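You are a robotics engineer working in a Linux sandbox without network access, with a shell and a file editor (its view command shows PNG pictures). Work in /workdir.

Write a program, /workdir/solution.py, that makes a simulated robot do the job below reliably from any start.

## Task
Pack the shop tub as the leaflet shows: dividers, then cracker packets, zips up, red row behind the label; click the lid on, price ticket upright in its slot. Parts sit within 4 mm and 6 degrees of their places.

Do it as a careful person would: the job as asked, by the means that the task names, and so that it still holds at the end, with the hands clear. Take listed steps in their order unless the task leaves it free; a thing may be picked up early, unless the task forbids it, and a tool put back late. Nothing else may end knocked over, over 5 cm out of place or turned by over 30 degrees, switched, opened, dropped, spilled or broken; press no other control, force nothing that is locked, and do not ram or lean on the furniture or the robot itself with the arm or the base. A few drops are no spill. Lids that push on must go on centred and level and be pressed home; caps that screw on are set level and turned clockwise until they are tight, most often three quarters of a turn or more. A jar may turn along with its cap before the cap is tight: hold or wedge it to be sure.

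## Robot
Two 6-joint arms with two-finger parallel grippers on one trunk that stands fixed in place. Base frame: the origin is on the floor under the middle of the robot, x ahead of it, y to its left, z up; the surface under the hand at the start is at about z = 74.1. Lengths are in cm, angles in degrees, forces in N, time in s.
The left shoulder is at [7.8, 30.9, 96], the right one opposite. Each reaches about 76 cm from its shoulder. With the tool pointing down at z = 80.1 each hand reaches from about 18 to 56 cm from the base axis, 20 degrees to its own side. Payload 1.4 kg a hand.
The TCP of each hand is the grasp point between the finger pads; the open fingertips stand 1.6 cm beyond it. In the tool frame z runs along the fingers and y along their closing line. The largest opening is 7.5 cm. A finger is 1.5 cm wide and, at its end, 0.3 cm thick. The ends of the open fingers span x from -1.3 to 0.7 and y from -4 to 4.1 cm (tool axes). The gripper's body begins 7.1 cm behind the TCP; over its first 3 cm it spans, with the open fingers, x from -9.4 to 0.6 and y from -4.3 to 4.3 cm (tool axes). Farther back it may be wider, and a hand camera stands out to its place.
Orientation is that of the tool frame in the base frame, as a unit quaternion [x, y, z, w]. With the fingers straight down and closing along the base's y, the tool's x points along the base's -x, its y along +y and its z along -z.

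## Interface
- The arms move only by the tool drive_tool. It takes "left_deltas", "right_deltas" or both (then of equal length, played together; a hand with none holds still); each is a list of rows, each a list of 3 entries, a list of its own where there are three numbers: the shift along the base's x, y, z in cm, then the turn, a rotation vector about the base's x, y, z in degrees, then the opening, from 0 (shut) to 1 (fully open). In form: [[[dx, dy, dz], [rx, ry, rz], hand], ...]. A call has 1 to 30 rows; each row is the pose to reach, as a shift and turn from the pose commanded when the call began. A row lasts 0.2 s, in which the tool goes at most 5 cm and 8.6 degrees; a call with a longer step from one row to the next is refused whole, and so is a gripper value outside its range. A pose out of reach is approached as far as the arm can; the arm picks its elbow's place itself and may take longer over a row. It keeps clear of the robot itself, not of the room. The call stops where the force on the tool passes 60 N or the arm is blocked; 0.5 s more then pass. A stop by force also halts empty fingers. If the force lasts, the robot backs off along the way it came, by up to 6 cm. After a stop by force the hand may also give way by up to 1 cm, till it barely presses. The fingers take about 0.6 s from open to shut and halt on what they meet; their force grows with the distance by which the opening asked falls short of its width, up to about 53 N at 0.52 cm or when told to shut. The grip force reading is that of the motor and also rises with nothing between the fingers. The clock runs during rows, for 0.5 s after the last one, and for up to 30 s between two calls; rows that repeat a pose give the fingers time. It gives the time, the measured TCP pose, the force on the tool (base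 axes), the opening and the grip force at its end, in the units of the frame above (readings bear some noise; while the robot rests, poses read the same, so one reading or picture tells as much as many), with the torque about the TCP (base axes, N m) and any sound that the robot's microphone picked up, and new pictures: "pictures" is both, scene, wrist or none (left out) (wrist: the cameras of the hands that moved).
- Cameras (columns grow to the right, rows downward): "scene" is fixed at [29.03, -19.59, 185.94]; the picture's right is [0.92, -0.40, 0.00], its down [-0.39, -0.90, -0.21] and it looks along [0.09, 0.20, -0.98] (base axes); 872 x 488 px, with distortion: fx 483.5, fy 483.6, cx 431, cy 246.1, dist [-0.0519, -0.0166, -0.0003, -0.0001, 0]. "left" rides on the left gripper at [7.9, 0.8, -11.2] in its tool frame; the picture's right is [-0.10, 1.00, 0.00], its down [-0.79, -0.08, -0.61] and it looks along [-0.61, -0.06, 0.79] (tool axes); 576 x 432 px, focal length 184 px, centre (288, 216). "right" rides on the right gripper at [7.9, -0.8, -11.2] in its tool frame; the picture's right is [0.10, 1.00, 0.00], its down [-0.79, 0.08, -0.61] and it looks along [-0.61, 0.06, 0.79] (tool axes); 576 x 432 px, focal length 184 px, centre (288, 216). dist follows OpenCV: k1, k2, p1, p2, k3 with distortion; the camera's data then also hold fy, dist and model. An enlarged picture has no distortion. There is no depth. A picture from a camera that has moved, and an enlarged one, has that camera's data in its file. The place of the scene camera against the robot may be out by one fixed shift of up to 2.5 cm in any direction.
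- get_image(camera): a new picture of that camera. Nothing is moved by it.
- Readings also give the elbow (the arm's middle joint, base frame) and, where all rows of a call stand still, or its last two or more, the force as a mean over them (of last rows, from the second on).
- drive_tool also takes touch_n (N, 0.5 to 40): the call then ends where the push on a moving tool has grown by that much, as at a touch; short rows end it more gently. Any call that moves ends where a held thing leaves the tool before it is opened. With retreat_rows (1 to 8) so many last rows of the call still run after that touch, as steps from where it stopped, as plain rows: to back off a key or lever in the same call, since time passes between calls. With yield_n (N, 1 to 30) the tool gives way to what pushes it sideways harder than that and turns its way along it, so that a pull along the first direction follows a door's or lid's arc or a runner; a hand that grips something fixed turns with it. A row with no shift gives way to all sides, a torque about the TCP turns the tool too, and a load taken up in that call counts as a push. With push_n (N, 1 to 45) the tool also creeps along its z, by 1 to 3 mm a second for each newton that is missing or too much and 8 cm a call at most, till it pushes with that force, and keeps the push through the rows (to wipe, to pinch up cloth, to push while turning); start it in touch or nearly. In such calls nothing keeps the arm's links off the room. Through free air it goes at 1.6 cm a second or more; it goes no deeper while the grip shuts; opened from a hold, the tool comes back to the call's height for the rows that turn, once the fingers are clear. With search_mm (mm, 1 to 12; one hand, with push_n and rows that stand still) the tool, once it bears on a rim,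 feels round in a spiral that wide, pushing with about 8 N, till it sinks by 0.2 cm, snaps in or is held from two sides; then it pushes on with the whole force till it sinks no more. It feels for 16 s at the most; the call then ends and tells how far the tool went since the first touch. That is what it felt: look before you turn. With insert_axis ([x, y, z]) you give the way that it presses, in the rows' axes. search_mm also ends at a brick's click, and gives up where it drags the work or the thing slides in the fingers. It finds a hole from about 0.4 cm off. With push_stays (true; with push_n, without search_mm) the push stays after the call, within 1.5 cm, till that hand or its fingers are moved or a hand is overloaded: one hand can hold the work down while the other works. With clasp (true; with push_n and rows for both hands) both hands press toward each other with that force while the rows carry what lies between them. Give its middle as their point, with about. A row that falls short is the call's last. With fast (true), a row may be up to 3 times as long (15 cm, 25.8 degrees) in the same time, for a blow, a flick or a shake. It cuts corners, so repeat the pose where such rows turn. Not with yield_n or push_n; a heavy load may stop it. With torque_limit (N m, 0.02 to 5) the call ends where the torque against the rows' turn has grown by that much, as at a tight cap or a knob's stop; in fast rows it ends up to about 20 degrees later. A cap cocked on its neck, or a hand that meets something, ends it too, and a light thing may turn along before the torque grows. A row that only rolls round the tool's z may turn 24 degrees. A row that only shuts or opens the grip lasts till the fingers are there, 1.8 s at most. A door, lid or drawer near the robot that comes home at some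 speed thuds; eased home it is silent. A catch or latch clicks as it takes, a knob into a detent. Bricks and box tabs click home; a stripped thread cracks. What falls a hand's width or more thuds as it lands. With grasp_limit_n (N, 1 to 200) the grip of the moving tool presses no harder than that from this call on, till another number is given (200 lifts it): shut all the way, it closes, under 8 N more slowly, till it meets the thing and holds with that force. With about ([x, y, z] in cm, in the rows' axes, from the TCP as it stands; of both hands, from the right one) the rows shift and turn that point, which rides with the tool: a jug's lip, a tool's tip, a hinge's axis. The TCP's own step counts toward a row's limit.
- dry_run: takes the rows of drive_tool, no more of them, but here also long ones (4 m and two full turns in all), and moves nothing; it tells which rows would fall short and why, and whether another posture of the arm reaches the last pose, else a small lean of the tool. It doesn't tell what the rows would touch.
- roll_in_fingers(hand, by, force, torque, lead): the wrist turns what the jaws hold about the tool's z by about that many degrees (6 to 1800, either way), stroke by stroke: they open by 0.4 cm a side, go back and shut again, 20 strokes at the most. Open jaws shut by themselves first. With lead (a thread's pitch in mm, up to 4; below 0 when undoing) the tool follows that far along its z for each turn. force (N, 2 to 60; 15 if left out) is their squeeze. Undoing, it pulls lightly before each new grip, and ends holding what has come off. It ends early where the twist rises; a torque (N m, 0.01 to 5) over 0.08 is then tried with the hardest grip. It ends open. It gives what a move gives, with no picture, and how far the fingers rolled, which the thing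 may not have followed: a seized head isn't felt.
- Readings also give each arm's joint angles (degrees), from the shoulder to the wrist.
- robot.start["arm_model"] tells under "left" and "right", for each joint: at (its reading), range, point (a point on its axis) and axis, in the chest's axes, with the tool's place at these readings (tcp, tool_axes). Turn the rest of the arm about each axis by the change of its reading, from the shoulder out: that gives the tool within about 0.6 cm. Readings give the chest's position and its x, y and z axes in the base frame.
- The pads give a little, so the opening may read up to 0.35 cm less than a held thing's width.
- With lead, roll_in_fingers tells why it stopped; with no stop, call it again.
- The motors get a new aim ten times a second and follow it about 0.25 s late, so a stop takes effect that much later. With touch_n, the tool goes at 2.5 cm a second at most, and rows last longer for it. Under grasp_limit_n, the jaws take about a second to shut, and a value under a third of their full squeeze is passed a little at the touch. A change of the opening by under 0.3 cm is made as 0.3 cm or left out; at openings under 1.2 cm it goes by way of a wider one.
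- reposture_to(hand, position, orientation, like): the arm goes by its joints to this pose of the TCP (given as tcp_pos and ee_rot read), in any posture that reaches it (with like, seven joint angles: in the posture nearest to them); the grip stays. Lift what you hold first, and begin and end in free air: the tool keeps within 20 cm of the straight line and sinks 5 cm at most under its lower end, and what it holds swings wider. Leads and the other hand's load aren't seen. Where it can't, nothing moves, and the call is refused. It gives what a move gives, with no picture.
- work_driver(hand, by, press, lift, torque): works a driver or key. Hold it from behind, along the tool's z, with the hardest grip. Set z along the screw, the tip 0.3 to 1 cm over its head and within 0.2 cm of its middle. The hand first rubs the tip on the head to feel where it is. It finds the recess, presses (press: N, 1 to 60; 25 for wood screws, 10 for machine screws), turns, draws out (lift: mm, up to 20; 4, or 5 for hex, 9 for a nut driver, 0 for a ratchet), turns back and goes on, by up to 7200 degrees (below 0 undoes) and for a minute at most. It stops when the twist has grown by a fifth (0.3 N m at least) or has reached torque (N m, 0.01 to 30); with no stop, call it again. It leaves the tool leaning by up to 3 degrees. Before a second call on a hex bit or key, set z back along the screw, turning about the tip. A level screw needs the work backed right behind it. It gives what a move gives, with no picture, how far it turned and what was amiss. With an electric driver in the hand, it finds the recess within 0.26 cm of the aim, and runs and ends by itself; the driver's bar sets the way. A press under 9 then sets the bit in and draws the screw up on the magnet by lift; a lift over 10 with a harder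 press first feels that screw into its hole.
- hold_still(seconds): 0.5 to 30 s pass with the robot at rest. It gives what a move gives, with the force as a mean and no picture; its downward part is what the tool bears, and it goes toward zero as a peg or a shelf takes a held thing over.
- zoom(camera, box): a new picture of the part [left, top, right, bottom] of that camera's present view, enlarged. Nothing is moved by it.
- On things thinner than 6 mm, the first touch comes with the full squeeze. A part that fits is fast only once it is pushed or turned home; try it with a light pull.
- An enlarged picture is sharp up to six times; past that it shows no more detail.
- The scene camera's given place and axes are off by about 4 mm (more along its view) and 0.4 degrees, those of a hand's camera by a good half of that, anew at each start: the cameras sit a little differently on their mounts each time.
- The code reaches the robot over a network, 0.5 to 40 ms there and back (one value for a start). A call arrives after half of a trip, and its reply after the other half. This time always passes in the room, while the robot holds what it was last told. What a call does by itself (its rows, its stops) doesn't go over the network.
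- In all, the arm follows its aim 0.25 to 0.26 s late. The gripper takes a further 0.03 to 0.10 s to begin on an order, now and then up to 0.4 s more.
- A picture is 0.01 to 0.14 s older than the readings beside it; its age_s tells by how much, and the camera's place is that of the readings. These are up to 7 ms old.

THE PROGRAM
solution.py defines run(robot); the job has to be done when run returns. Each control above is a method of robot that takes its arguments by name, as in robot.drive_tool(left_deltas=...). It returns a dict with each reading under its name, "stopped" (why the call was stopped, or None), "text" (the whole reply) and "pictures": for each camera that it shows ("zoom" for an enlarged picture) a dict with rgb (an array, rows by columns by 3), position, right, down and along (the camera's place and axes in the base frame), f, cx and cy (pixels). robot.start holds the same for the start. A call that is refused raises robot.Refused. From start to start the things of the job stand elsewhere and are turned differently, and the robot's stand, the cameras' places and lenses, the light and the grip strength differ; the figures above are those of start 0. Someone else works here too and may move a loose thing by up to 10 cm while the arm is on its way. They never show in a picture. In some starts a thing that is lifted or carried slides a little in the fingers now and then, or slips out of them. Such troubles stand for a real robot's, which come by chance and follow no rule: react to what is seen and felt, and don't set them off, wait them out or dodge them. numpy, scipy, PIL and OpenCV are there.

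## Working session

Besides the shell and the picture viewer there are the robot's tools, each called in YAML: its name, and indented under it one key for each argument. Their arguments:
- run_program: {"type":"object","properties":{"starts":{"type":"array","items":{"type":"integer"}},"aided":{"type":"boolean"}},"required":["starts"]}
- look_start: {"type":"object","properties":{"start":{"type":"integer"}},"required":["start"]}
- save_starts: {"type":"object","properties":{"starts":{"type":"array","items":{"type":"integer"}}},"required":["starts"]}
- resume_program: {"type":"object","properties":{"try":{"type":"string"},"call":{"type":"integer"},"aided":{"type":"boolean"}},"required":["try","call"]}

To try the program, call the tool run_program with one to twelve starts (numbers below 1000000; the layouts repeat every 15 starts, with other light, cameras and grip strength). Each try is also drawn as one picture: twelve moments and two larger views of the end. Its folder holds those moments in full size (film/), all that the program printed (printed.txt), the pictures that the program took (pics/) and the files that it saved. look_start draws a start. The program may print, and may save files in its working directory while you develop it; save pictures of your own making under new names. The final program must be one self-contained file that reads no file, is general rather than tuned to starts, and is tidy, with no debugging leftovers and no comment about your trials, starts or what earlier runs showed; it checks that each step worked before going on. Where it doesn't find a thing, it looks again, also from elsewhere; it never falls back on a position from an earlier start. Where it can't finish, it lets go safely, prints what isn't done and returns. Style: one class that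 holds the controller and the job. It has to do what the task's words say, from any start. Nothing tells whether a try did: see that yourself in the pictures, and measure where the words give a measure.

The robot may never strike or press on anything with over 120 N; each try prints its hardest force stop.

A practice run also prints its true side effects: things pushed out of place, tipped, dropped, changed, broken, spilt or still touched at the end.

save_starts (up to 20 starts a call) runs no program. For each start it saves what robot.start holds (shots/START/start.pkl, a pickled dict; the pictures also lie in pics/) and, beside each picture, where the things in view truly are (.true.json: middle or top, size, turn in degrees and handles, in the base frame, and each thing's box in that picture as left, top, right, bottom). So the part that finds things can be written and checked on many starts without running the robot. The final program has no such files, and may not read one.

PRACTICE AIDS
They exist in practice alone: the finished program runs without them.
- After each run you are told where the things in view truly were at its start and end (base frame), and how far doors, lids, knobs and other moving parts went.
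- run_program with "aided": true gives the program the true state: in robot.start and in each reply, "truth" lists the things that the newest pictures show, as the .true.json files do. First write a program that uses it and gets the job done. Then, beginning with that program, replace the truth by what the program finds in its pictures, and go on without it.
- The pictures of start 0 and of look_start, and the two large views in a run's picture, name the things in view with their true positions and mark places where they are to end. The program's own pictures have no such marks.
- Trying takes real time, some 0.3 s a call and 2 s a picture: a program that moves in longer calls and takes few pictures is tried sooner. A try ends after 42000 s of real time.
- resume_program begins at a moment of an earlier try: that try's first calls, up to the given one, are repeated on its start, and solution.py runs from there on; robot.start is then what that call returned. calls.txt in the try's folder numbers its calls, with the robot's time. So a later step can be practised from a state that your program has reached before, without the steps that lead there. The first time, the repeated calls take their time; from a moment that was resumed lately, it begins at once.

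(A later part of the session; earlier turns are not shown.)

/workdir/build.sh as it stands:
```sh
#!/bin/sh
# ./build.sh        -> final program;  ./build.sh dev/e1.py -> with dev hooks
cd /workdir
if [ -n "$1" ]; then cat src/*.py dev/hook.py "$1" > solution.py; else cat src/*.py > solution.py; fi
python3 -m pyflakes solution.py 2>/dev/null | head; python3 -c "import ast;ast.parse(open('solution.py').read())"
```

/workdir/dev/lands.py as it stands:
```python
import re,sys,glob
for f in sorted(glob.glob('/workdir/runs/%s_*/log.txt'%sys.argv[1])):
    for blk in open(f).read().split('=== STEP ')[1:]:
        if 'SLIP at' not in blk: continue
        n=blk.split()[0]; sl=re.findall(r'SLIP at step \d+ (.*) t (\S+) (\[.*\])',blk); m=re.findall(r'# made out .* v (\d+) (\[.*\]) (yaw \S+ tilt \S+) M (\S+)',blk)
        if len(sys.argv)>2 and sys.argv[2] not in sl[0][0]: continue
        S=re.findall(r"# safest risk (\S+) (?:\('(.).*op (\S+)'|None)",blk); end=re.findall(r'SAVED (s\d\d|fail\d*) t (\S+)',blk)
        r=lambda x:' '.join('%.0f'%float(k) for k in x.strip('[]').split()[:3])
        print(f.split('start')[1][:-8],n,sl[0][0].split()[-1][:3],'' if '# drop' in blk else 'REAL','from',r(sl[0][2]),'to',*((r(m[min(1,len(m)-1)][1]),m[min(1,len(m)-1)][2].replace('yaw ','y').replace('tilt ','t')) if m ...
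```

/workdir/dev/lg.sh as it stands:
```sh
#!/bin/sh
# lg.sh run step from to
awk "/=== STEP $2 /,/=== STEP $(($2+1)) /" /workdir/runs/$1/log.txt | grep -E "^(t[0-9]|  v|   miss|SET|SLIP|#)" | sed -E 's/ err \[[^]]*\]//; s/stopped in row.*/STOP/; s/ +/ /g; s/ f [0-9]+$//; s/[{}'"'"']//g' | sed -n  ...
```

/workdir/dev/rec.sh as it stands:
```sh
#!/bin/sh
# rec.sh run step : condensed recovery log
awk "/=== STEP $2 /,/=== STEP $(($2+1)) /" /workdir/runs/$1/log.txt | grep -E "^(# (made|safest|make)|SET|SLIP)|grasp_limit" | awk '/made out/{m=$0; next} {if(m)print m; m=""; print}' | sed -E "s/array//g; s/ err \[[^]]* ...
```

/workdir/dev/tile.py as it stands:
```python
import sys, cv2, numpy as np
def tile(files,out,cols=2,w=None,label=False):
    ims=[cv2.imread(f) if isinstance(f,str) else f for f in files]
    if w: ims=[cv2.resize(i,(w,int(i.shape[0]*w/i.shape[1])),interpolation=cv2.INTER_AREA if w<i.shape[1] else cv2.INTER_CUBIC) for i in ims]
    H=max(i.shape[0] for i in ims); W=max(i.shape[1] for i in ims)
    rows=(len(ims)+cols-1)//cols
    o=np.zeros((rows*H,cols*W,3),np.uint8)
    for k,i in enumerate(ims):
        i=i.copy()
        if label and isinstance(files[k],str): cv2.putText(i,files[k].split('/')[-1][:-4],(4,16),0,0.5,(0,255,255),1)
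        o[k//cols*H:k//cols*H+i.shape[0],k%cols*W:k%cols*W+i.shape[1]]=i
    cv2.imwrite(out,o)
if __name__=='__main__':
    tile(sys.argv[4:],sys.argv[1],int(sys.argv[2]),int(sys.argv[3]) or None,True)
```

```bash
cd /workdir && sed -n 268,303p src/c_vision.py; python3 dev/lands.py 059; ./build.sh && wc solution.py
```

```text
    best = []
    for pose in map(twist, poses[np.argsort(-rates)]):
        if len(best) < count and all(cdist(apply(pose, corners), apply(other, corners)).min(0).max() > 1.5
                                     for other in best):
            best.append(pose)
    return [pose @ turn(U, over) @ shift(*half - points.max(0)) for pose in best for over in (0, 180)]


def fit_skin(points, pose, spread, width):
    """Draws a packet's skin to the points near it; gives the pose, its spread and the points' number."""
    expected, prior = pose, np.linalg.inv(spread)
    for _ in range(4):
        local = apply(inverse(pose), points)
        heights = local @ SKIN.equations[:, :3].T + SKIN.equations[:, 3]
        miss, normal = heights.max(1), SKIN.equations[heights.argmax(1), :3]
        slope, near = np.c_[normal, np.cross(local, normal)], np.exp(-(miss / width) ** 2)
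        information = slope.T @ (slope * near[:, None]) / (12 * width ** 2) + prior
        pull = slope.T @ (near * miss) / (12 * width ** 2) - prior @ untwist(inverse(expected) @ pose)
        pose = pose @ twist(np.linalg.solve(information, pull))
    return pose, np.linalg.inv(information), near.sum()


def fit_all(views, points, shape, pose):
    """Fits a model to points on its skin and to views, the fullest first; a merit of 1 is a clear find."""
    def fullness(view):
        return np.linalg.det(np.cov(project(view, apply(inverse(view.eye) @ pose, shape.edges[:, POINT])).T))

    for size in (1., .7, .45, .3):
        spread, agreed, shown = np.diag(sigmas(.6 * size, 6 * size) ** 2), 0., 15. * len(views)
        pose, spread, covered = fit_skin(points, pose, spread, .2 + size / 3)
        for view in sorted(views, key=fullness, reverse=True):
            found = fit(view, shape, inverse(view.eye) @ pose, spread)
            pose, spread = view.eye @ found.pose, np.linalg.inv(np.linalg.inv(spread) + found.information)
            spread += np.diag(sigmas(.07, .25) ** 2)
            agreed, shown = agreed + found.agreed, shown + found.shown
    return Record(pose=pose, agreed=agreed, score=agreed / shown, covered=covered, merit=1.4 * agreed / shown + covered / 400)
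78 3 div  from 36 5 87 to 33 3 74 y-87 t89 | l6.3/124.2 l6.3/97.8 l6.3/97.8 l6.3/97.8 l6.3/97.7 n10 sl1 ('1180s', 'FAIL')
79 2 div  from 37 -4 85 to 37 -7 74 y0 t90 | l6.3/87.0 l6.3/102.6 l6.3/103.6 n12 sl1 ('1166s', 'FAIL')
80 3 div  from 37 2 85 to 37 2 83 y-178 t3 | l1.7/0.0 n1 sl1 ('144s', '')
80 6 div  from 34 -1 85 to 34 -1 78 y-90 t8 | l1.7/0.0 n1 sl1 ('164s', '')
81 2 div  from 37 -4 84 to 37 -4 77 y-0 t1 |  n0 sl1 ('89s', '')
81 5 div  from 40 0 87 to 46 6 74 y90 t89 | l6.3/6.3 r6.3/3.7 r6.3/2.7 r6.3/2.5 r6.3/2.5 n5 sl1 ('837s', '')
82 3 div  from 43 40 80 to 43 40 77 y-85 t1 | l1.7/0.0 n1 sl1 ('174s', '')
82 4 div  from 41 4 87 to 43 11 76 y91 t29 | l1.9/6.9 r6.3/5.5 r6.3/4.7 r6.3/5.1 l6.3/6.1 l6.3/6.7 n7 sl1 ('1103s', 'FAIL')
83 3 div  from 37 2 84 to 37 2 77 y180 t1 |  n0 sl1 ('86s', '')
83 5 div  from 37 -1 86 to 37 -1 81 y106 t108 | l6.3/17.7 r6.3/16.8 r6.3/16.7 n12 sl1 ('1083s', 'FAIL')
84 2 div  from 41 5 86 to 42 6 84 y131 t90 | l6.3/1.1 n1 sl1 ('193s', '')
84 4 div  from 39 -1 85 to 39 -1 77 y-89 t2 |  n0 sl1 ('101s', '')
85 2 div  from 37 -4 84 to 37 -4 77 y-0 t1 |  n0 sl1 ('92s', '')
85 6 div  from 52 29 84 to 50 36 76 y-77 t89 | l6.3/0.0 n1 sl1 ('229s', '')
86 3 div  from 39 15 86 to 37 16 74 y-39 t90 | l6.3/9.6 l6.3/9.5 l6.3/3.5 l6.3/3.1 n10 sl1 ('1165s', 'FAIL')
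87 3 div  from 41 50 81 to 41 50 77 y-87 t0 | l1.7/0.0 n1 sl1 ('152s', '')
87 6 div  from 45 10 86 to 46 16 74 y93 t89 | l6.3/4.6 l6.3/2.9 l6.3/3.5 n3 sl1 ('553s', '')
88 3 div  from 43 36 81 to 43 36 77 y-66 t4 | l1.7/0.0 n1 sl1 ('153s', '')
88 6 div  from 35 1 84 to 35 1 77 y-89 t177 | r1.9/15.8 n2 sl1 ('267s', '')
89 3 div  from 37 2 84 to 37 2 77 y-0 t1 |  n0 sl1 ('87s', '')
89 5 div  from 50 25 81 to 51 25 78 y-79 t5 | l1.7/0.0 n1 sl1 ('191s', '')
  1884  12331 102276 solution.py
```

run_program:
  starts: [90,91,92,93]

```text
start 90: the program ran to its end; ended at 805 s after 572 calls; force stops 0; side effects: none; picture: runs/060_start90/film.png
truly, at the start (base frame, cm): shop tub middle [52.2, 3.5, 78.8], turned -78.0 degrees; red cracker packet middle [49.8, -26.6, 78.8], turned -62.0 degrees; red cracker packet middle [55.0, -16.4, 78.8], turned -62.0 degrees; red cracker packet middle [48.8, -34.6, 78.8], turned -62.0 degrees; orange cracker packet middle [42.7, -22.9, 78.8], turned -62.0 degrees; orange cracker packet middle [61.1, -28.1, 78.8], turned -62.0 degrees; orange cracker packet middle [53.9, -24.4, 78.8], turned -62.0 degrees; green cracker packet middle [50.9, -18.6, 78.8], turned -62.0 degrees; green cracker packet middle [45.7, -28.7, 78.8], turned -62.0 degrees; green cracker packet middle [57.0, -30.3, 78.8], turned -62.0 degrees; white cracker packet middle [58.0, -22.3, 78.8], turned -62.0 degrees; white cracker packet middle [46.8, -20.8, 78.8], turned -62.0 degrees; white cracker packet middle [52.9, -32.4, 78.8], turned -62.0 degrees; short divider middle [42.7, 33.9, 77.2], turned -127.0 degrees; short divider middle [44.6, 32.5, 77.2], turned -127.0 degrees; long divider middle [46.5, 31.0, 77.2], turned -127.0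 degrees
truly, at the end (base frame, cm): shop tub middle [38.6, -0.7, 78.8], turned -90.0 degrees; red cracker packet middle [34.5, -0.8, 78.6], turned -90.0 degrees; red cracker packet middle [34.5, 5.2, 78.6], turned -90.0 degrees; red cracker packet middle [34.6, -6.7, 78.6], turned 90.0 degrees; orange cracker packet middle [37.3, -6.7, 78.6], turned -90.0 degrees; orange cracker packet middle [37.3, 5.0, 78.6], turned 91.0 degrees; orange cracker packet middle [37.3, -0.8, 78.6], turned -90.0 degrees; green cracker packet middle [40.2, -0.7, 78.6], turned -90.0 degrees; green cracker packet middle [40.1, -6.6, 78.6], turned -90.0 degrees; green cracker packet middle [40.1, 5.0, 78.6], turned 90.0 degrees; white cracker packet middle [42.8, 5.2, 78.6], turned 90.0 degrees; white cracker packet middle [42.9, -6.7, 78.6], turned -89.0 degrees; short divider middle [38.7, -3.7, 77.0], turned -180.0 degrees; short divider middle [38.7, 2.3, 77.0], turned -180.0 degrees; long divider middle [41.4, -0.7, 77.0], turned 90.0 degrees; long divider middle [38.7, -0.7, 77.0], turned 90.0 degrees
The tub is packed, its lid is on and the ticket stands in its slot.

start 91: the program ran to its end; ended at 1019 s after 867 calls; force stops 0; side effects: none; picture: runs/060_start91/film.png
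truly, at the start (base frame, cm): shop tub middle [57.2, 0.9, 78.8], turned -120.0 degrees; red cracker packet middle [51.0, -24.9, 78.8], turned -131.0 degrees; red cracker packet middle [62.4, -26.0, 78.8], turned -131.0 degrees; red cracker packet middle [43.1, -26.9, 78.8], turned -131.0 degrees; orange cracker packet middle [51.8, -16.8, 78.8], turned -131.0 degrees; orange cracker packet middle [53.7, -36.0, 78.8], turned -131.0 degrees; orange cracker packet middle [54.5, -28.0, 78.8], turned -131.0 degrees; green cracker packet middle [58.9, -22.9, 78.8], turned -131.0 degrees; green cracker packet middle [47.5, -21.9, 78.8], turned -131.0 degrees; green cracker packet middle [50.2, -33.0, 78.8], turned -131.0 degrees; white cracker packet middle [58.1, -31.0, 78.8], turned -131.0 degrees; white cracker packet middle [55.3, -19.9, 78.8], turned -131.0 degrees; white cracker packet middle [46.7, -29.9, 78.8], turned -131.0 degrees; short divider middle [49.8, 27.1, 77.3], turned -83.0 degrees; short divider middle [52.3, 27.4, 77.3], turned -83.0 degrees; long divider middle [54.7, 27.7, 77.3], turned -83.0 degrees
truly, at the end (base frame, cm): shop tub middle [38.8, -1.9, 78.8], turned -90.0 degrees; red cracker packet middle [34.6, -1.9, 78.6], turned -90.0 degrees; red cracker packet middle [34.6, 4.0, 78.6], turned -90.0 degrees; red cracker packet middle [34.5, -8.0, 78.6], turned -90.0 degrees; orange cracker packet middle [37.4, -8.0, 78.6], turned -90.0 degrees; orange cracker packet middle [37.4, -2.0, 78.6], turned -90.0 degrees; green cracker packet middle [40.3, -2.1, 78.6], turned -90.0 degrees; green cracker packet middle [40.1, -7.9, 78.6], turned -90.0 degrees; white cracker packet middle [42.9, 4.1, 78.6], turned -90.0 degrees; white cracker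 packet middle [43.0, -7.8, 78.6], turned -90.0 degrees; short divider middle [38.8, -4.9, 77.1], turned 0.0 degrees; short divider middle [38.8, 1.1, 77.1], turned 0.0 degrees; long divider middle [41.6, -1.9, 77.1], turned -90.0 degrees; long divider middle [38.8, -1.9, 77.1], turned -90.0 degrees; long divider middle [36.0, -1.9, 77.1], turned -90.0 degrees; price ticket middle [38.8, -2.0, 86.9], turned -89.0 degrees
The tub is packed, its lid is on and the ticket stands in its slot.

start 92: the program ran to its end; ended at 919 s after 644 calls; force stops 0; side effects: none; picture: runs/060_start92/film.png
truly, at the start (base frame, cm): shop tub middle [53.9, -7.1, 79.5], turned -110.0 degrees; red cracker packet middle [47.9, -34.2, 79.5], turned -65.0 degrees; red cracker packet middle [53.6, -24.0, 79.5], turned -65.0 degrees; red cracker packet middle [46.5, -42.4, 79.5], turned -65.0 degrees; orange cracker packet middle [40.7, -30.1, 79.5], turned -65.0 degrees; orange cracker packet middle [59.4, -36.3, 79.5], turned -65.0 degrees; orange cracker packet middle [52.2, -32.2, 79.5], turned -65.0 degrees; green cracker packet middle [49.3, -26.1, 79.5], turned -65.0 degrees; green cracker packet middle [43.6, -36.3, 79.5], turned -65.0 degrees; green cracker packet middle [55.1, -38.3, 79.5], turned -65.0 degrees; white cracker packet middle [56.5, -30.1, 79.5], turned -65.0 degrees; white cracker packet middle [45.0, -28.1, 79.5], turned -65.0 degrees; white cracker packet middle [50.8, -40.4, 79.5], turned -65.0 degrees; short divider middle [48.8, 22.9, 78.0], turned -97.0 degrees; short divider middle [51.2, 22.6, 78.0], turned -97.0 degrees; long divider middle [53.7, 22.3, 78.0], turned -97.0 degrees
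truly, at the end (base frame, cm): shop tub middle [38.0, -1.3, 79.5], turned -90.0 degrees; red cracker packet middle [33.7, -1.4, 79.4], turned 89.0 degrees; red cracker packet middle [33.9, 4.9, 79.4], turned -91.0 degrees; red cracker packet middle [33.7, -7.3, 79.4], turned 90.0 degrees; orange cracker packet middle [36.4, -7.3, 79.4], turned 90.0 degrees; green cracker packet middle [39.4, -1.3, 79.4], turned -91.0 degrees; green cracker packet middle [39.3, -7.5, 79.4], turned 90.0 degrees; white cracker packet middle [42.4, 4.6, 79.4], turned 90.0 degrees; white cracker packet middle [42.3, -7.6, 79.4], turned -90.0 degrees; short divider middle [38.0, -4.4, 77.8], turned 0.0 degrees; short divider middle [38.1, 1.7, 77.8], turned -1.0 degrees; long divider middle [40.9, -1.3, 77.8], turned -91.0 degrees; long divider middle [38.0, -1.3, 77.8], turned -91.0 degrees; long divider middle [35.2, -1.3, 77.8], turned -90.0 degrees; price ticket middle [38.1, -1.4, 87.8], turned -90.0 degrees; shop tub lid middle [38.0, -1.3, 85.1], turned 90.0 degrees
The tub is packed, its lid is on and the ticket stands in its slot.

start 93: the program ran to its end; ended at 865 s after 607 calls; force stops 0; side effects: none; picture: runs/060_start93/film.png
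truly, at the start (base frame, cm): shop tub middle [57.9, 5.0, 78.4], turned -95.0 degrees; red cracker packet middle [50.2, -17.9, 78.4], turned -96.0 degrees; red cracker packet middle [60.8, -12.0, 78.4], turned -96.0 degrees; red cracker packet middle [44.5, -24.4, 78.4], turned -96.0 degrees; orange cracker packet middle [46.0, -10.4, 78.4], turned -96.0 degrees; orange cracker packet middle [59.3, -26.0, 78.4], turned -96.0 degrees; orange cracker packet middle [55.1, -18.5, 78.4], turned -96.0 degrees; green cracker packet middle [55.9, -11.5, 78.4], turned -96.0 degrees; green cracker packet middle [45.3, -17.4, 78.4], turned -96.0 degrees; green cracker packet middle [54.4, -25.5, 78.4], turned -96.0 degrees; white cracker packet middle [60.1, -19.0, 78.4], turned -96.0 degrees; white cracker packet middle [51.0, -10.9, 78.4], turned -96.0 degrees; white cracker packet middle [49.5, -24.9, 78.4], turned -96.0 degrees; short divider middle [45.9, 32.4, 76.8], turned -118.0 degrees; short divider middle [48.2, 31.2, 76.8], turned -118.0 degrees; long divider middle [50.4, 30.0, 76.8], turned -118.0 degrees
truly, at the end (base frame, cm): shop tub middle [34.4, 1.0, 78.4], turned -90.0 degrees; red cracker packet middle [29.9, 1.0, 78.2], turned -90.0 degrees; red cracker packet middle [29.9, 7.3, 78.2], turned -90.0 degrees; red cracker packet middle [30.0, -5.5, 78.2], turned -90.0 degrees; orange cracker packet middle [33.0, -5.4, 78.2], turned -90.0 degrees; orange cracker packet middle [32.9, 7.4, 78.2], turned -90.0 degrees; orange cracker packet middle [32.8, 1.0, 78.2], turned -90.0 degrees; green cracker packet middle [36.0, -5.2, 78.2], turned -90.0 degrees; green cracker packet middle [35.9, 7.2, 78.2], turned -90.0 degrees; white cracker packet middle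 [38.9, -5.5, 78.2], turned -90.0 degrees; white cracker packet middle [38.9, 1.2, 78.2], turned -90.0 degrees; short divider middle [34.5, -2.1, 76.6], turned -180.0 degrees; short divider middle [34.5, 4.2, 76.6], turned 0.0 degrees; long divider middle [37.5, 1.1, 76.6], turned -90.0 degrees; long divider middle [34.4, 1.0, 76.6], turned -90.0 degrees; long divider middle [31.5, 1.0, 76.6], turned -90.0 degrees
The tub is packed, its lid is on and the ticket stands in its slot.
```

View /workdir/runs/060_start91/film.png

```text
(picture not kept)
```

```bash
cd /workdir && cp solution.py /workdir/dev/final_060.py; sh dev/rec.sh 059_start86 3; echo; sh dev/rec.sh 059_start82 4; echo; sh dev/rec.sh 059_start81 5
```

```text
t158.2 l [38.85 27.7 79.44] w 0.12 F [-1.3 -1.3 0. ] lim 200 
SLIP at step 3 short divider t 164.4 [ 38.58 15.46 85.67 -32.1 ]
v61 [36.9 15.5 74.1] yaw -39 tilt 90 M 1.13 flip 0.24
risk 9.6 left cost 1.95 op 6.3 [-5.5 1.1 2.6] z [ 0.54 -0.45 -0.71]
t294.8 l [37.25 8.59 82.76] w 0.24 F [0.4 0.3 0.9] lim 30 
# make_room True
v80 [36.9 15.5 74.1] yaw -39 tilt 90 M 1.13 flip 0.69
risk 9.5 left cost 1.95 op 6.3 [-5.5 1.1 2.6] z [ 0.54 -0.45 -0.71]
# make_room False
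risk 0.0 left cost 0.07 op 0.0 [ 2.3 2.3 -2.5] z [ 0.5  -0.  -0.87]
v98 [36.3 15.1 74.1] yaw -41 tilt 90 M 1.13 flip 0.71
risk 3.5 left cost 1.95 op 6.3 [-5.5 1.1 2.6] z [ 0.53 -0.46 -0.71]
# make_room False
v117 [36.3 15.1 74.1] yaw -41 tilt 90 M 1.13 flip 0.62
risk 3.1 left cost 2.65 op 6.3 [-5.5 1.1 2.6] z [ 0.53 -0.46 -0.71]
# make_room False
risk 0.0 left cost -0.19 op 0.0 [ 3.2 2.5 -3. ] z [ 0.09 -0.  -1. ]
v135 [36.3 15.1 74.1] yaw -41 tilt 90 M 1.13 flip 0.63
risk 3.0 left cost 2.65 op 6.3 [-5.5 1.1 2.6] z [ 0.53 -0.46 -0.71]
# make_room False
v154 [36.3 15.1 74.1] yaw -41 tilt 90 M 1.13 flip 0.69
risk 3.2 left cost 3.35 op 6.3 [-5.5 1.1 2.6] z [ 0.53 -0.46 -0.71]
v173 [36.3 15.1 74.1] yaw -41 tilt 90 M 1.13 flip 0.57
risk 3.8 left cost 4.05 op 6.3 [-5.5 1.1 2.6] z [ 0.53 -0.47 -0.71]
v192 [36.3 15.1 74.1] yaw -41 tilt 90 M 1.13 flip 0.64
risk 2.9 left cost 4.75 op 6.3 [-5.5 1.1 2.6] z [ 0.53 -0.46 -0.71]
SETBACK step 3 Setbackthe short divider has fallen and could not be picked up
SETBACK step 3 TimeoutError

t354.0 l [45.4 39.93 79.48] w 0.09 F [ 0.4 0.6 -0.2] lim 200 
SLIP at step 4 long divider t 358.9 [ 40.9 3.82 86.87 -89.11]
v92 [43.1 10.8 76.4] yaw 91 tilt 29 M 1.14 flip 0.97
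risk 6.9 left cost 1.50 op 1.9 [8.8 0.  1.4] z [ 0.36 -0.7  -0.62]
t501.6 l [35.69 10.44 82.85] w 0.25 F [ 0.3 -0.9 -0.3] lim 30 
# make_room True
v111 [42.7 10.8 74. ] yaw 95 tilt 89 M 1.17 flip 1.10
risk 5.5 right cost 1.95 op 6.3 [-5.5 -1.1 2.6] z [-0.08 0.7  -0.71]
# make_room False
v130 [42.8 10.5 74. ] yaw 95 tilt 89 M 1.16 flip 0.35
risk 4.7 right cost 2.65 op 6.3 [-5.5 -1.1 2.6] z [-0.08 0.7  -0.71]
# make_room False
v149 [42.8 10.4 74. ] yaw 95 tilt 89 M 1.16 flip 1.11
risk 5.1 right cost 3.35 op 6.3 [-5.5 -1.1 2.6] z [-0.08 0.7  -0.71]
# make_room False
v168 [42.7 10.3 74. ] yaw 95 tilt 89 M 1.18 flip 0.46
risk 6.1 left cost 1.95 op 6.3 [ 5.5 -1.1 2.6] z [ 0.05 -0.71 -0.7 ]
# make_room False
v187 [42.7 10.4 74. ] yaw 95 tilt 89 M 1.17 flip 1.10
risk 6.7 left cost 2.65 op 6.3 [ 5.5 -1.1 2.6] z [ 0.05 -0.71 -0.7 ]
v206 [42.7 10.4 74. ] yaw 95 tilt 89 M 1.17 flip 0.61
risk 5.5 right cost 4.05 op 6.3 [-5.5 -1.1 2.6] z [-0.08 0.7  -0.71]
SETBACK step 4 TimeoutError

t349.6 l [56.04 22.47 79.52] w 0.1 F [0.6 0.6 0.3] lim 200 
SLIP at step 5 long divider t 353.9 [ 39.78 0.37 86.78 -89.02]
v94 [46. 5.5 74.1] yaw 90 tilt 89 M 1.15 flip 1.09
risk 6.3 left cost 1.95 op 6.3 [ 5.5 -1.1 2.6] z [-0.01 -0.71 -0.7 ]
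t507.2 l [37.14 7.97 82.75] w 0.27 F [-1.3 0. -0.6] lim 30 
# make_room True
v113 [46. 5.5 74.1] yaw 90 tilt 89 M 1.16 flip 0.35
risk 3.7 right cost 1.95 op 6.3 [-5.5 -1.1 2.6] z [-0.01 0.71 -0.71]
# make_room True
v130 [46. 5.4 74.2] yaw 90 tilt 89 M 1.18 flip 1.11
risk 2.7 right cost 1.95 op 6.3 [-5.5 -1.1 2.6] z [-0.01 0.71 -0.71]
# make_room True
v147 [46.1 5.5 74.2] yaw 90 tilt 89 M 1.04 flip 0.98
risk 2.5 right cost 1.95 op 6.3 [-5.5 -1.1 2.6] z [-0.01 0.7  -0.71]
t956.9 l [58.97 22.94 76.7 ] w 1.69 F [0.9 0.3 2.9] lim 30 
# make_room True
v165 [46.1 5.5 74.2] yaw 90 tilt 89 M 1.18 flip 1.11
risk 2.5 right cost 1.95 op 6.3 [-5.5 -1.1 2.6] z [-0.01 0.71 -0.71]
# make_room False
t1117.5 r [46.22 -0.16 75.59] w 5.22 F [ 1.3 -1.1 3.9] lim 20 
t1141.2 l [43.5 1.91 98.25] w 0.11 F [ 0.4 1.1 -0.6] lim 200 
t1157.8 r [ 33.19 -10.39 82.9 ] w 0.27 F [-0.2 -0.5 0.3] lim 30 
```

```bash
cd /workdir && sh dev/lg.sh 059_start82 4 | awk '/make_room False/{c++} c==1' | head -32; echo ......; sh dev/lg.sh 059_start81 5 | awk '/make_room False/{c++} c==1' | grep -v "^ v" | head -14; grep -n "flat\|roll" src_bak9/e_job.py | sed -n 1,40p | cut -c1-170 | tail -14
```

```text
# make_room False
t649.9 l [ 28.07 25. 106.04] w 1.15 F [ 0.2 -0.2 -0.5] 
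t655.2 r [43.41 2.67 84.94] w 6.26 F [-0.8 -0.8 0.7] 
 v112 r track tray FAIL sc 0.00 n 0 sur 0.0 d [0. 0. 0. 0. 0. 0.]
 v112 r JOLT rack ok sc 0.86 n 63 sur 4.3 d [-0.24 -0.95 0.38 0.03 0.31 0.18]
 v112 r JOLT tub ok sc 0.84 n 18 sur 0.5 d [-0.01 -0.31 0.02 -0.08 0.01 0.59]
 v112 r track long divider ok sc 0.98 n 83 sur 4.0 d [ 0.46 -0.11 0.26 -0.08 -0.39 -0.34]
t660.0 r [43.63 2.61 78.13] w 6.26 F [-0.2 0.2 0.6] touch_n: 10 
 v113 r track tray FAIL sc 0.00 n 0 sur 0.0 d [0. 0. 0. 0. 0. 0.]
 v113 r track rack ok sc 0.57 n 23 sur 0.5 d [ 0.08 -0.18 -0.08 -0.12 -0.04 -0.03]
 v113 r track tub ok sc 0.65 n 8 sur 0.3 d [-0.02 -0.01 0.07 -0. 0.04 0.01]
 v113 r JOLT long divider ok sc 1.00 n 85 sur 0.1 d [-0.02 -0.04 -0.05 -0.66 -0.03 -0.53]
t663.1 r [43.27 4.02 76.35] w 6.26 F [-0.8 -1.3 0.4] touch_n: 10 
 v114 r track long divider ok sc 1.00 n 76 sur 0.6 d [ 0.08 0.05 0.07 0.01 -0.02 -0.02]
t665.0 r [43.23 4.89 75.66] w 6.26 F [-1.1 -1. 1.7] touch_n: 8 STOP
t666.7 r [43.21 4.88 75.56] w 6.26 F [-1.8 -3.9 5.7] push_n: 3 
t668.9 r [43.17 4.94 86.3 ] w 6.26 F [ 1.1 0.1 -1.3] 
t674.0 r [ 27.85 -24.98 105.98] w 1.24 F [ 0. -1. 0.7] 
t679.5 l [36.95 15.06 98.25] w 7.5 F [-1.3 0.3 0.1] 
t680.2 l [36.95 15.06 98.25] w 7.5 F [-0.4 0.5 -0.1] 
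 v115 l JOLT tray ok sc 0.92 n 8 sur 0.1 d [-0.14 -0.06 -0.08 -0.07 0.05 0.3 ]
 v115 l track rack ok sc 0.93 n 88 sur 0.4 d [-0.16 -0.13 -0.01 -0.1 0.07 0.01]
 v115 l track tub ok sc 0.97 n 57 sur 1.4 d [ 0.08 0.08 0.03 -0.02 -0.03 -0.41]
t682.3 l [34.05 16.48 98.27] w 7.5 F [ 0.8 -0.5 0.7] 
 v116 l track tray ok sc 0.90 n 68 sur 0.8 d [-0.17 0.11 -0.04 0.01 0.07 0.01]
 v116 l track rack ok sc 0.94 n 91 sur 0.6 d [-0.07 -0.08 -0.02 -0.06 -0.01 0.13]
 v116 l track tub ok sc 0.98 n 70 sur 1.9 d [-0.04 0.05 0.03 -0.01 -0.04 -0.04]
t686.3 l [ 38.32 14.9 104.87] w 7.5 F [-1.3 0. -0.9] 
t687.1 l [ 38.33 14.91 104.87] w 7.5 F [-0.3 0.4 -0.5] 
 v117 l track tray ok sc 0.84 n 121 sur 0.1 d [ 0.04 -0.08 0.01 -0.04 -0.03 -0.04]
 v117 l JOLT rack ok sc 0.85 n 60 sur 0.6 d [-0.04 0.33 0.03 0.05 0.02 0.4 ]
 v117 l track tub ok sc 0.91 n 90 sur 0.4 d [-0.03 -0.02 -0.02 -0.03 0.03 -0.03]
......
# make_room False
t1100.6 l [ 28.13 24.94 106.13] w 1.2 F [0.3 0. 0.6] 
t1105.6 r [46.15 -2.81 84.95] w 6.35 F [-1.2 -1.1 0.4] 
t1109.6 r [45.93 -2.85 78.19] w 6.35 F [-0.1 0.2 -0.3] touch_n: 10 
t1112.0 r [46.06 -1.43 76.56] w 6.35 F [ 0. -0.4 -0.2] touch_n: 10 
t1114.1 r [46.14 -0.28 75.58] w 6.33 F [-0.1 1.1 1. ] touch_n: 8 STOP
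t1115.8 r [46.12 -0.26 75.53] w 6.33 F [-0.8 -2.9 4.2] push_n: 3 
t1117.5 r [46.22 -0.16 75.59] w 5.22 F [ 1.3 -1.1 3.9] grasp_limit_n: 20 
t1119.8 r [46.01 -0.33 86.2 ] w 5.22 F [1.9 0.8 0.1] 
t1127.8 r [38.97 -2.35 98.06] w 5.22 F [ 0.7 0.2 -0.6] 
t1133.1 l [ 40.13 6.46 104.08] w 2.09 F [ 0. 0.5 -0.8] 
t1135.7 l [ 41.09 4.9 101.64] w 2.09 F [-1.4 1.1 -1.6] 
t1137.9 l [42.24 3.38 99.89] w 2.09 F [-1.6 0.5 0.2] 
t1140.1 l [43.36 1.93 98.25] w 2.09 F [0.6 0.4 0.4] 
480:        for yaw, pitch, roll in ((65, 10, -20), (20, -12, 0), (0, 22, 0), (-75, 0, 12)):
481:            if not self.overlook(arm, place, yaw, pitch, roll, distance):
515:        for pitch, flip, roll in product((15, 25, 5, -8), (0, 180), (0, -10, 10, -20, 20)):
517:            yield Record(grasp=top @ tool(flip, pitch, roll), held=top @ tool(flip, pitch), opening=part.opening - .4,
518:                         widths=(EMPTY, 2 if part is self.lid else .8), squeeze=part.squeeze, top=True, flat=False,
519:                         cost=abs(roll) / 25 + abs(pitch - 15) / 60)
527:                         squeeze=part.squeeze, top=False, flat=False, cost=1 + abs(pitch) / 90)
532:        rolls = (0, -12, 12) if part.wrinkled else (0,)
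533:        for spot, side, flip, pitch, roll in product(spots, (-90, 90), (0, 180), range(-30, 46, 15), rolls):
535:            grasp = face @ tool(flip, pitch, roll) @ shift(z=-TIP)
537:                         squeeze=20 if length > 4 else 8, top=False, flat=not part.wrinkled,
538:                         cost=1.2 + abs(pitch) / 60 + abs(roll) / 30)
597:        if hold.flat and abs(self.pose(part)[2, 1]) > .99:
682:        if packet.parent is self.tray and self.least_roll(packet, shift(.5) @ self.pose(packet)) > packet.rolls:
```

```bash
cd /workdir && sh dev/rec.sh 059_start83 5; echo; sh dev/rec.sh 059_start79 2 1 16; echo;  sh dev/rec.sh 059_start78 3 1 14; grep -h "truth err" runs/059_start83/log.txt | head -14 | cut -c1-150
```

```text
t335.0 l [61.73 25.85 79.42] w 0.1 F [ 1.4 -0.1 2.7] lim 200 
SLIP at step 5 long divider t 344.3 [37.27 -1.07 85.97 89.65]
v88 [36.9 -1. 81.1] yaw 106 tilt 108 M 1.13 flip 1.11
risk 17.7 left cost 1.95 op 6.3 [ 5.5 -1.1 2.6] z [ 0.37 -0.51 -0.77]
# make_room False
risk 0.0 left cost 0.96 op 0.0 [ 1.4 -2.1 1.5] z [ 0.  -0.09 -1. ]
v106 [36.9 0. 81. ] yaw 106 tilt 107 M 1.13 flip 1.11
risk 16.8 right cost 1.95 op 6.3 [-5.5 -1.1 2.6] z [-0.03 0.82 -0.57]
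# make_room False
risk 0.0 left cost 0.95 op 0.0 [ 1.4 -2.1 1.5] z [ 0.  -0.09 -1. ]
v124 [37. 1.1 81. ] yaw 107 tilt 107 M 1.13 flip 1.11
risk 16.7 right cost 1.95 op 6.3 [-5.5 -1.1 2.6] z [-0.03 0.82 -0.57]
# make_room False
risk 0.0 left cost 0.95 op 0.0 [ 1.4 -2.1 1.5] z [ 0.  -0.09 -1. ]
v142 [37.1 2.1 81. ] yaw 107 tilt 106 M 1.13 flip 1.11
risk 16.9 right cost 1.95 op 6.3 [-5.5 -1.1 2.6] z [-0.04 0.82 -0.57]
# make_room False
risk 0.0 left cost 0.95 op 0.0 [ 1.4 -2.1 1.5] z [ 0.  -0.09 -1. ]
v160 [37.2 3.3 81. ] yaw 107 tilt 106 M 1.13 flip 1.10
risk 17.3 right cost 1.95 op 6.3 [-5.5 -1.1 2.6] z [-0.05 0.82 -0.57]
# make_room False
risk 0.0 left cost 0.95 op 0.0 [ 1.4 -2.1 1.5] z [ 0.  -0.09 -1. ]
v178 [37.3 4.2 81. ] yaw 107 tilt 106 M 1.14 flip 0.73
risk 17.5 right cost 1.95 op 6.3 [-5.5 -1.1 2.6] z [-0.05 0.82 -0.57]
v197 [37.8 6.8 81. ] yaw 108 tilt 106 M 1.13 flip 0.74
risk 11.4 right cost 2.65 op 6.3 [-5.5 -1.1 2.6] z [-0.05 0.82 -0.56]
SETBACK step 5 TimeoutError

t117.2 l [42.56 24.28 79.49] w 0.11 F [-0.5 0.1 0.2] lim 200 
SLIP at step 2 short divider t 128.0 [37.43 -3.54 84.92 1.86]
v50 [37.4 -7.2 74.5] yaw 0 tilt 90 M 1.04 flip 0.90
risk 87.0 left cost 1.95 op 6.3 [-5.5 1.1 2.6] z [ 0.71 0.01 -0.71]
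# make_room False
risk 0.0 right cost 1.44 op 0.0 [0.1 2.3 1.4] z [-0.04 0.08 -1. ]
v68 [37.5 -6. 74.5] yaw -0 tilt 90 M 1.01 flip 0.72
risk 102.6 left cost 1.95 op 6.3 [-5.5 1.1 2.6] z [ 0.7  0.  -0.71]
# make_room False
risk 0.0 right cost 1.52 op 0.0 [0.1 2.3 2.3] z [-0.04 0.08 -1. ]
v86 [37.3 -5.9 74.5] yaw 179 tilt 91 M 1.00 flip 0.82
risk 103.6 left cost 1.95 op 6.3 [ 5.5 -1.1 2.6] z [ 0.7  0.  -0.71]
# make_room False
risk 0.0 right cost 1.15 op 0.0 [-1.  -2.3 2.3] z [-0.04 0.08 -1. ]
v104 [37.4 -5.9 74.5] yaw 179 tilt 90 M 0.94 flip 0.63
risk 102.8 left cost 1.95 op 6.3 [ 5.5 -1.1 2.6] z [ 0.7  -0.  -0.71]

t155.8 l [48.98 30.87 79.55] w 0.11 F [-1.6 0.7 -0.8] lim 200 
SLIP at step 3 short divider t 167.0 [36.26 5.33 86.88 -5.69]
v58 [33.4 3.3 74.5] yaw -87 tilt 89 M 0.89 flip 0.76
risk 124.2 left cost 1.95 op 6.3 [-5.5 1.1 2.6] z [ 0.02 -0.7  -0.71]
# make_room False
risk 0.0 left cost 1.19 op 0.0 [-0.2 2.3 1.4] z [ 0.  -0.09 -1. ]
v76 [35.5 3.8 74.5] yaw -88 tilt 89 M 1.10 flip 0.57
risk 97.8 left cost 1.95 op 6.3 [-5.5 1.1 2.6] z [ 0.01 -0.7  -0.71]
# make_room False
v92 [35.5 3.8 74.5] yaw -88 tilt 89 M 1.11 flip 0.40
risk 97.8 left cost 1.95 op 6.3 [-5.5 1.1 2.6] z [ 0.01 -0.7  -0.71]
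# make_room False
v108 [35.5 3.8 74.5] yaw -88 tilt 89 M 1.11 flip 0.97
risk 97.8 left cost 1.95 op 6.3 [-5.5 1.1 2.6] z [ 0.01 -0.7  -0.71]
# truth err [ 0.   0.  -0.2] yaw -180.0 tilt 0 
# truth err [-3.3  0.1  4.1] yaw 90.0 tilt 0 [(40.1, -0.5, 76.8, 90.0, 0)]
# truth err [-3.2  0.1  4. ] yaw 90.0 tilt 1 [(40.1, 0.6, 76.8, 90.0, 1)]
# truth err [-3.3  0.1  4. ] yaw 90.0 tilt 1 [(40.2, 1.6, 76.8, 90.0, 1)]
# truth err [-3.2  0.1  4. ] yaw 91.0 tilt 2 [(40.2, 2.7, 76.8, 91.0, 2)]
# truth err [-3.1  0.1  4. ] yaw 92.0 tilt 2 [(40.2, 3.9, 76.8, 92.0, 2)]
# truth err [-3.1  0.1  4. ] yaw 92.0 tilt 3 [(40.3, 4.9, 76.8, 92.0, 3)]
# truth err [-3.2  2.   4. ] yaw 92.0 tilt 2 [(40.9, 7.5, 76.8, 92.0, 2)]
```

```bash
cd /workdir && cat dev/off.py dev/ed.py; sed -n 1,22p dev/hook.py | cut -c1-200; ls runs/059_start83/*.pkl | grep -v "/v" | tr '\n' ' '; grep SAVED runs/059_start{78,79,82,83,86}/log.txt | grep slip
```

```text
"""offline helpers: import solution (dev build) and load saved views"""
import sys,gzip,pickle,numpy as np,cv2,os
sys.path.insert(0,'/workdir'); sys.path.insert(0,'/workdir/dev')
import types
S=types.ModuleType('S')
import glob
src=''.join(open(f).read() for f in sorted(glob.glob('/workdir/src/*.py')))+open('/workdir/dev/hook.py').read()
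exec(compile(src,'solution','exec'),S.__dict__)
S.print=print
globals().update({k:v for k,v in S.__dict__.items() if not k.startswith('__') and k!='print'})
from tile import tile
def load(run,n):
    st,name,f,c=pickle.load(gzip.open('/workdir/runs/%s/v%03d.pkl'%(run,n)))
    s=Packer.__new__(Packer); s.__dict__.update(st)
    S.reshape(s)
    rgb=cv2.imread('/workdir/runs/%s/v%03d.png'%(run,n))[:,:,::-1].astype(np.float32).copy()
    return s,Record(arm=getattr(s,name),rgb=rgb,focal=f,centre=c,covers=[])
def canvas(v,g=.75): return np.clip(255*(v.rgb[:,:,::-1]/255)**g,0,255).astype(np.uint8).copy()
def state(run,name):
    s=Packer.__new__(Packer); s.__dict__.update(pickle.load(open('/workdir/runs/%s/%s.pkl'%(run,name),'rb'))); S.reshape(s); return s
def sub(p,old,new,count=1):
    s=open(p).read(); assert old in s,(p,old); open(p,'w').write(s.replace(old,new,count))
def between(p,a,b,new):
    s=open(p).read(); i=s.index(a); j=s.index(b,i); open(p,'w').write(s[:i]+new+s[j:])
A,B,C,D,E=('/workdir/src/%s.py'%n for n in ('a_geo','b_shapes','c_vision','d_core','e_job'))


# ================================================================ dev hooks
import pickle, time, traceback, os
np.set_printoptions(precision=2, suppress=True, linewidth=200)
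def xyz(T): return np.r_[T[:3,3],heading(T)].round(2)
def six(T):
    e=untwist(T); return np.r_[e[:3],e[3:]/DEG].round(2)
def draw(im,view,shape,pose):
    e=visible(view,shape,pose)
    if not len(e): return
    x,n,sc,_=outline(view,e,pose); y,_,q=match(view,e,pose,3)
    for a,b,m,qq,w,s in zip(x,y,n,q,e[:,WEIGHT],sc):
        t=np.array([-m[1],m[0]])*2; c=(0,255,0) if qq>.3*w and np.linalg.norm(a-b)<max(1.2,.05*s) else (0,0,255)
        cv2.line(im,tuple(((a-t)*16).astype(int)),tuple(((a+t)*16).astype(int)),c,1,cv2.LINE_AA,4)
_print=print; _log=[]
def print(*a,**k):
    if not _log: _log.append(open('log.txt','w'))
    _print(*a,file=_log[0],flush=True)
def say(*a): print(*a); _print(*a)
def reshape(s):
    if hasattr(s,'level'):
runs/059_start83/fail05.pkl runs/059_start83/hunt053.pkl runs/059_start83/hunt061.pkl runs/059_start83/hunt080.pkl runs/059_start83/hunt088.pkl runs/059_start83/hunt098.pkl runs/059_start83/hunt106.pkl runs/059_start83/hunt116.pkl runs/059_start83/hunt124.pkl runs/059_start83/hunt134.pkl runs/059_start83/hunt142.pkl runs/059_start83/hunt152.pkl runs/059_start83/hunt160.pkl runs/059_start83/hunt170.pkl runs/059_start83/hunt178.pkl runs/059_start83/hunt189.pkl runs/059_start83/hunt197.pkl runs/059_start83/hunted139.pkl runs/059_start83/hunted219.pkl runs/059_start83/hunted275.pkl runs/059_start83/hunted331.pkl runs/059_start83/hunted387.pkl runs/059_start83/hunted443.pkl runs/059_start83/hunted499.pkl runs/059_start83/hunted555.pkl runs/059_start83/s00.pkl runs/059_start83/s01.pkl runs/059_start83/s02.pkl runs/059_start83/s03.pkl runs/059_start83/s04.pkl runs/059_start83/slip177.pkl runs/059_start83/slip98.pkl runs/059_start78/log.txt:SAVED slip95 t 167.0 call 95
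runs/059_start79/log.txt:SAVED slip73 t 128.0 call 73
runs/059_start82/log.txt:SAVED slip98 t 162.5 call 98
runs/059_start82/log.txt:SAVED slip182 t 358.9 call 182
runs/059_start83/log.txt:SAVED slip98 t 171.1 call 98
runs/059_start83/log.txt:SAVED slip177 t 344.3 call 177
runs/059_start86/log.txt:SAVED slip98 t 164.4 call 98
```

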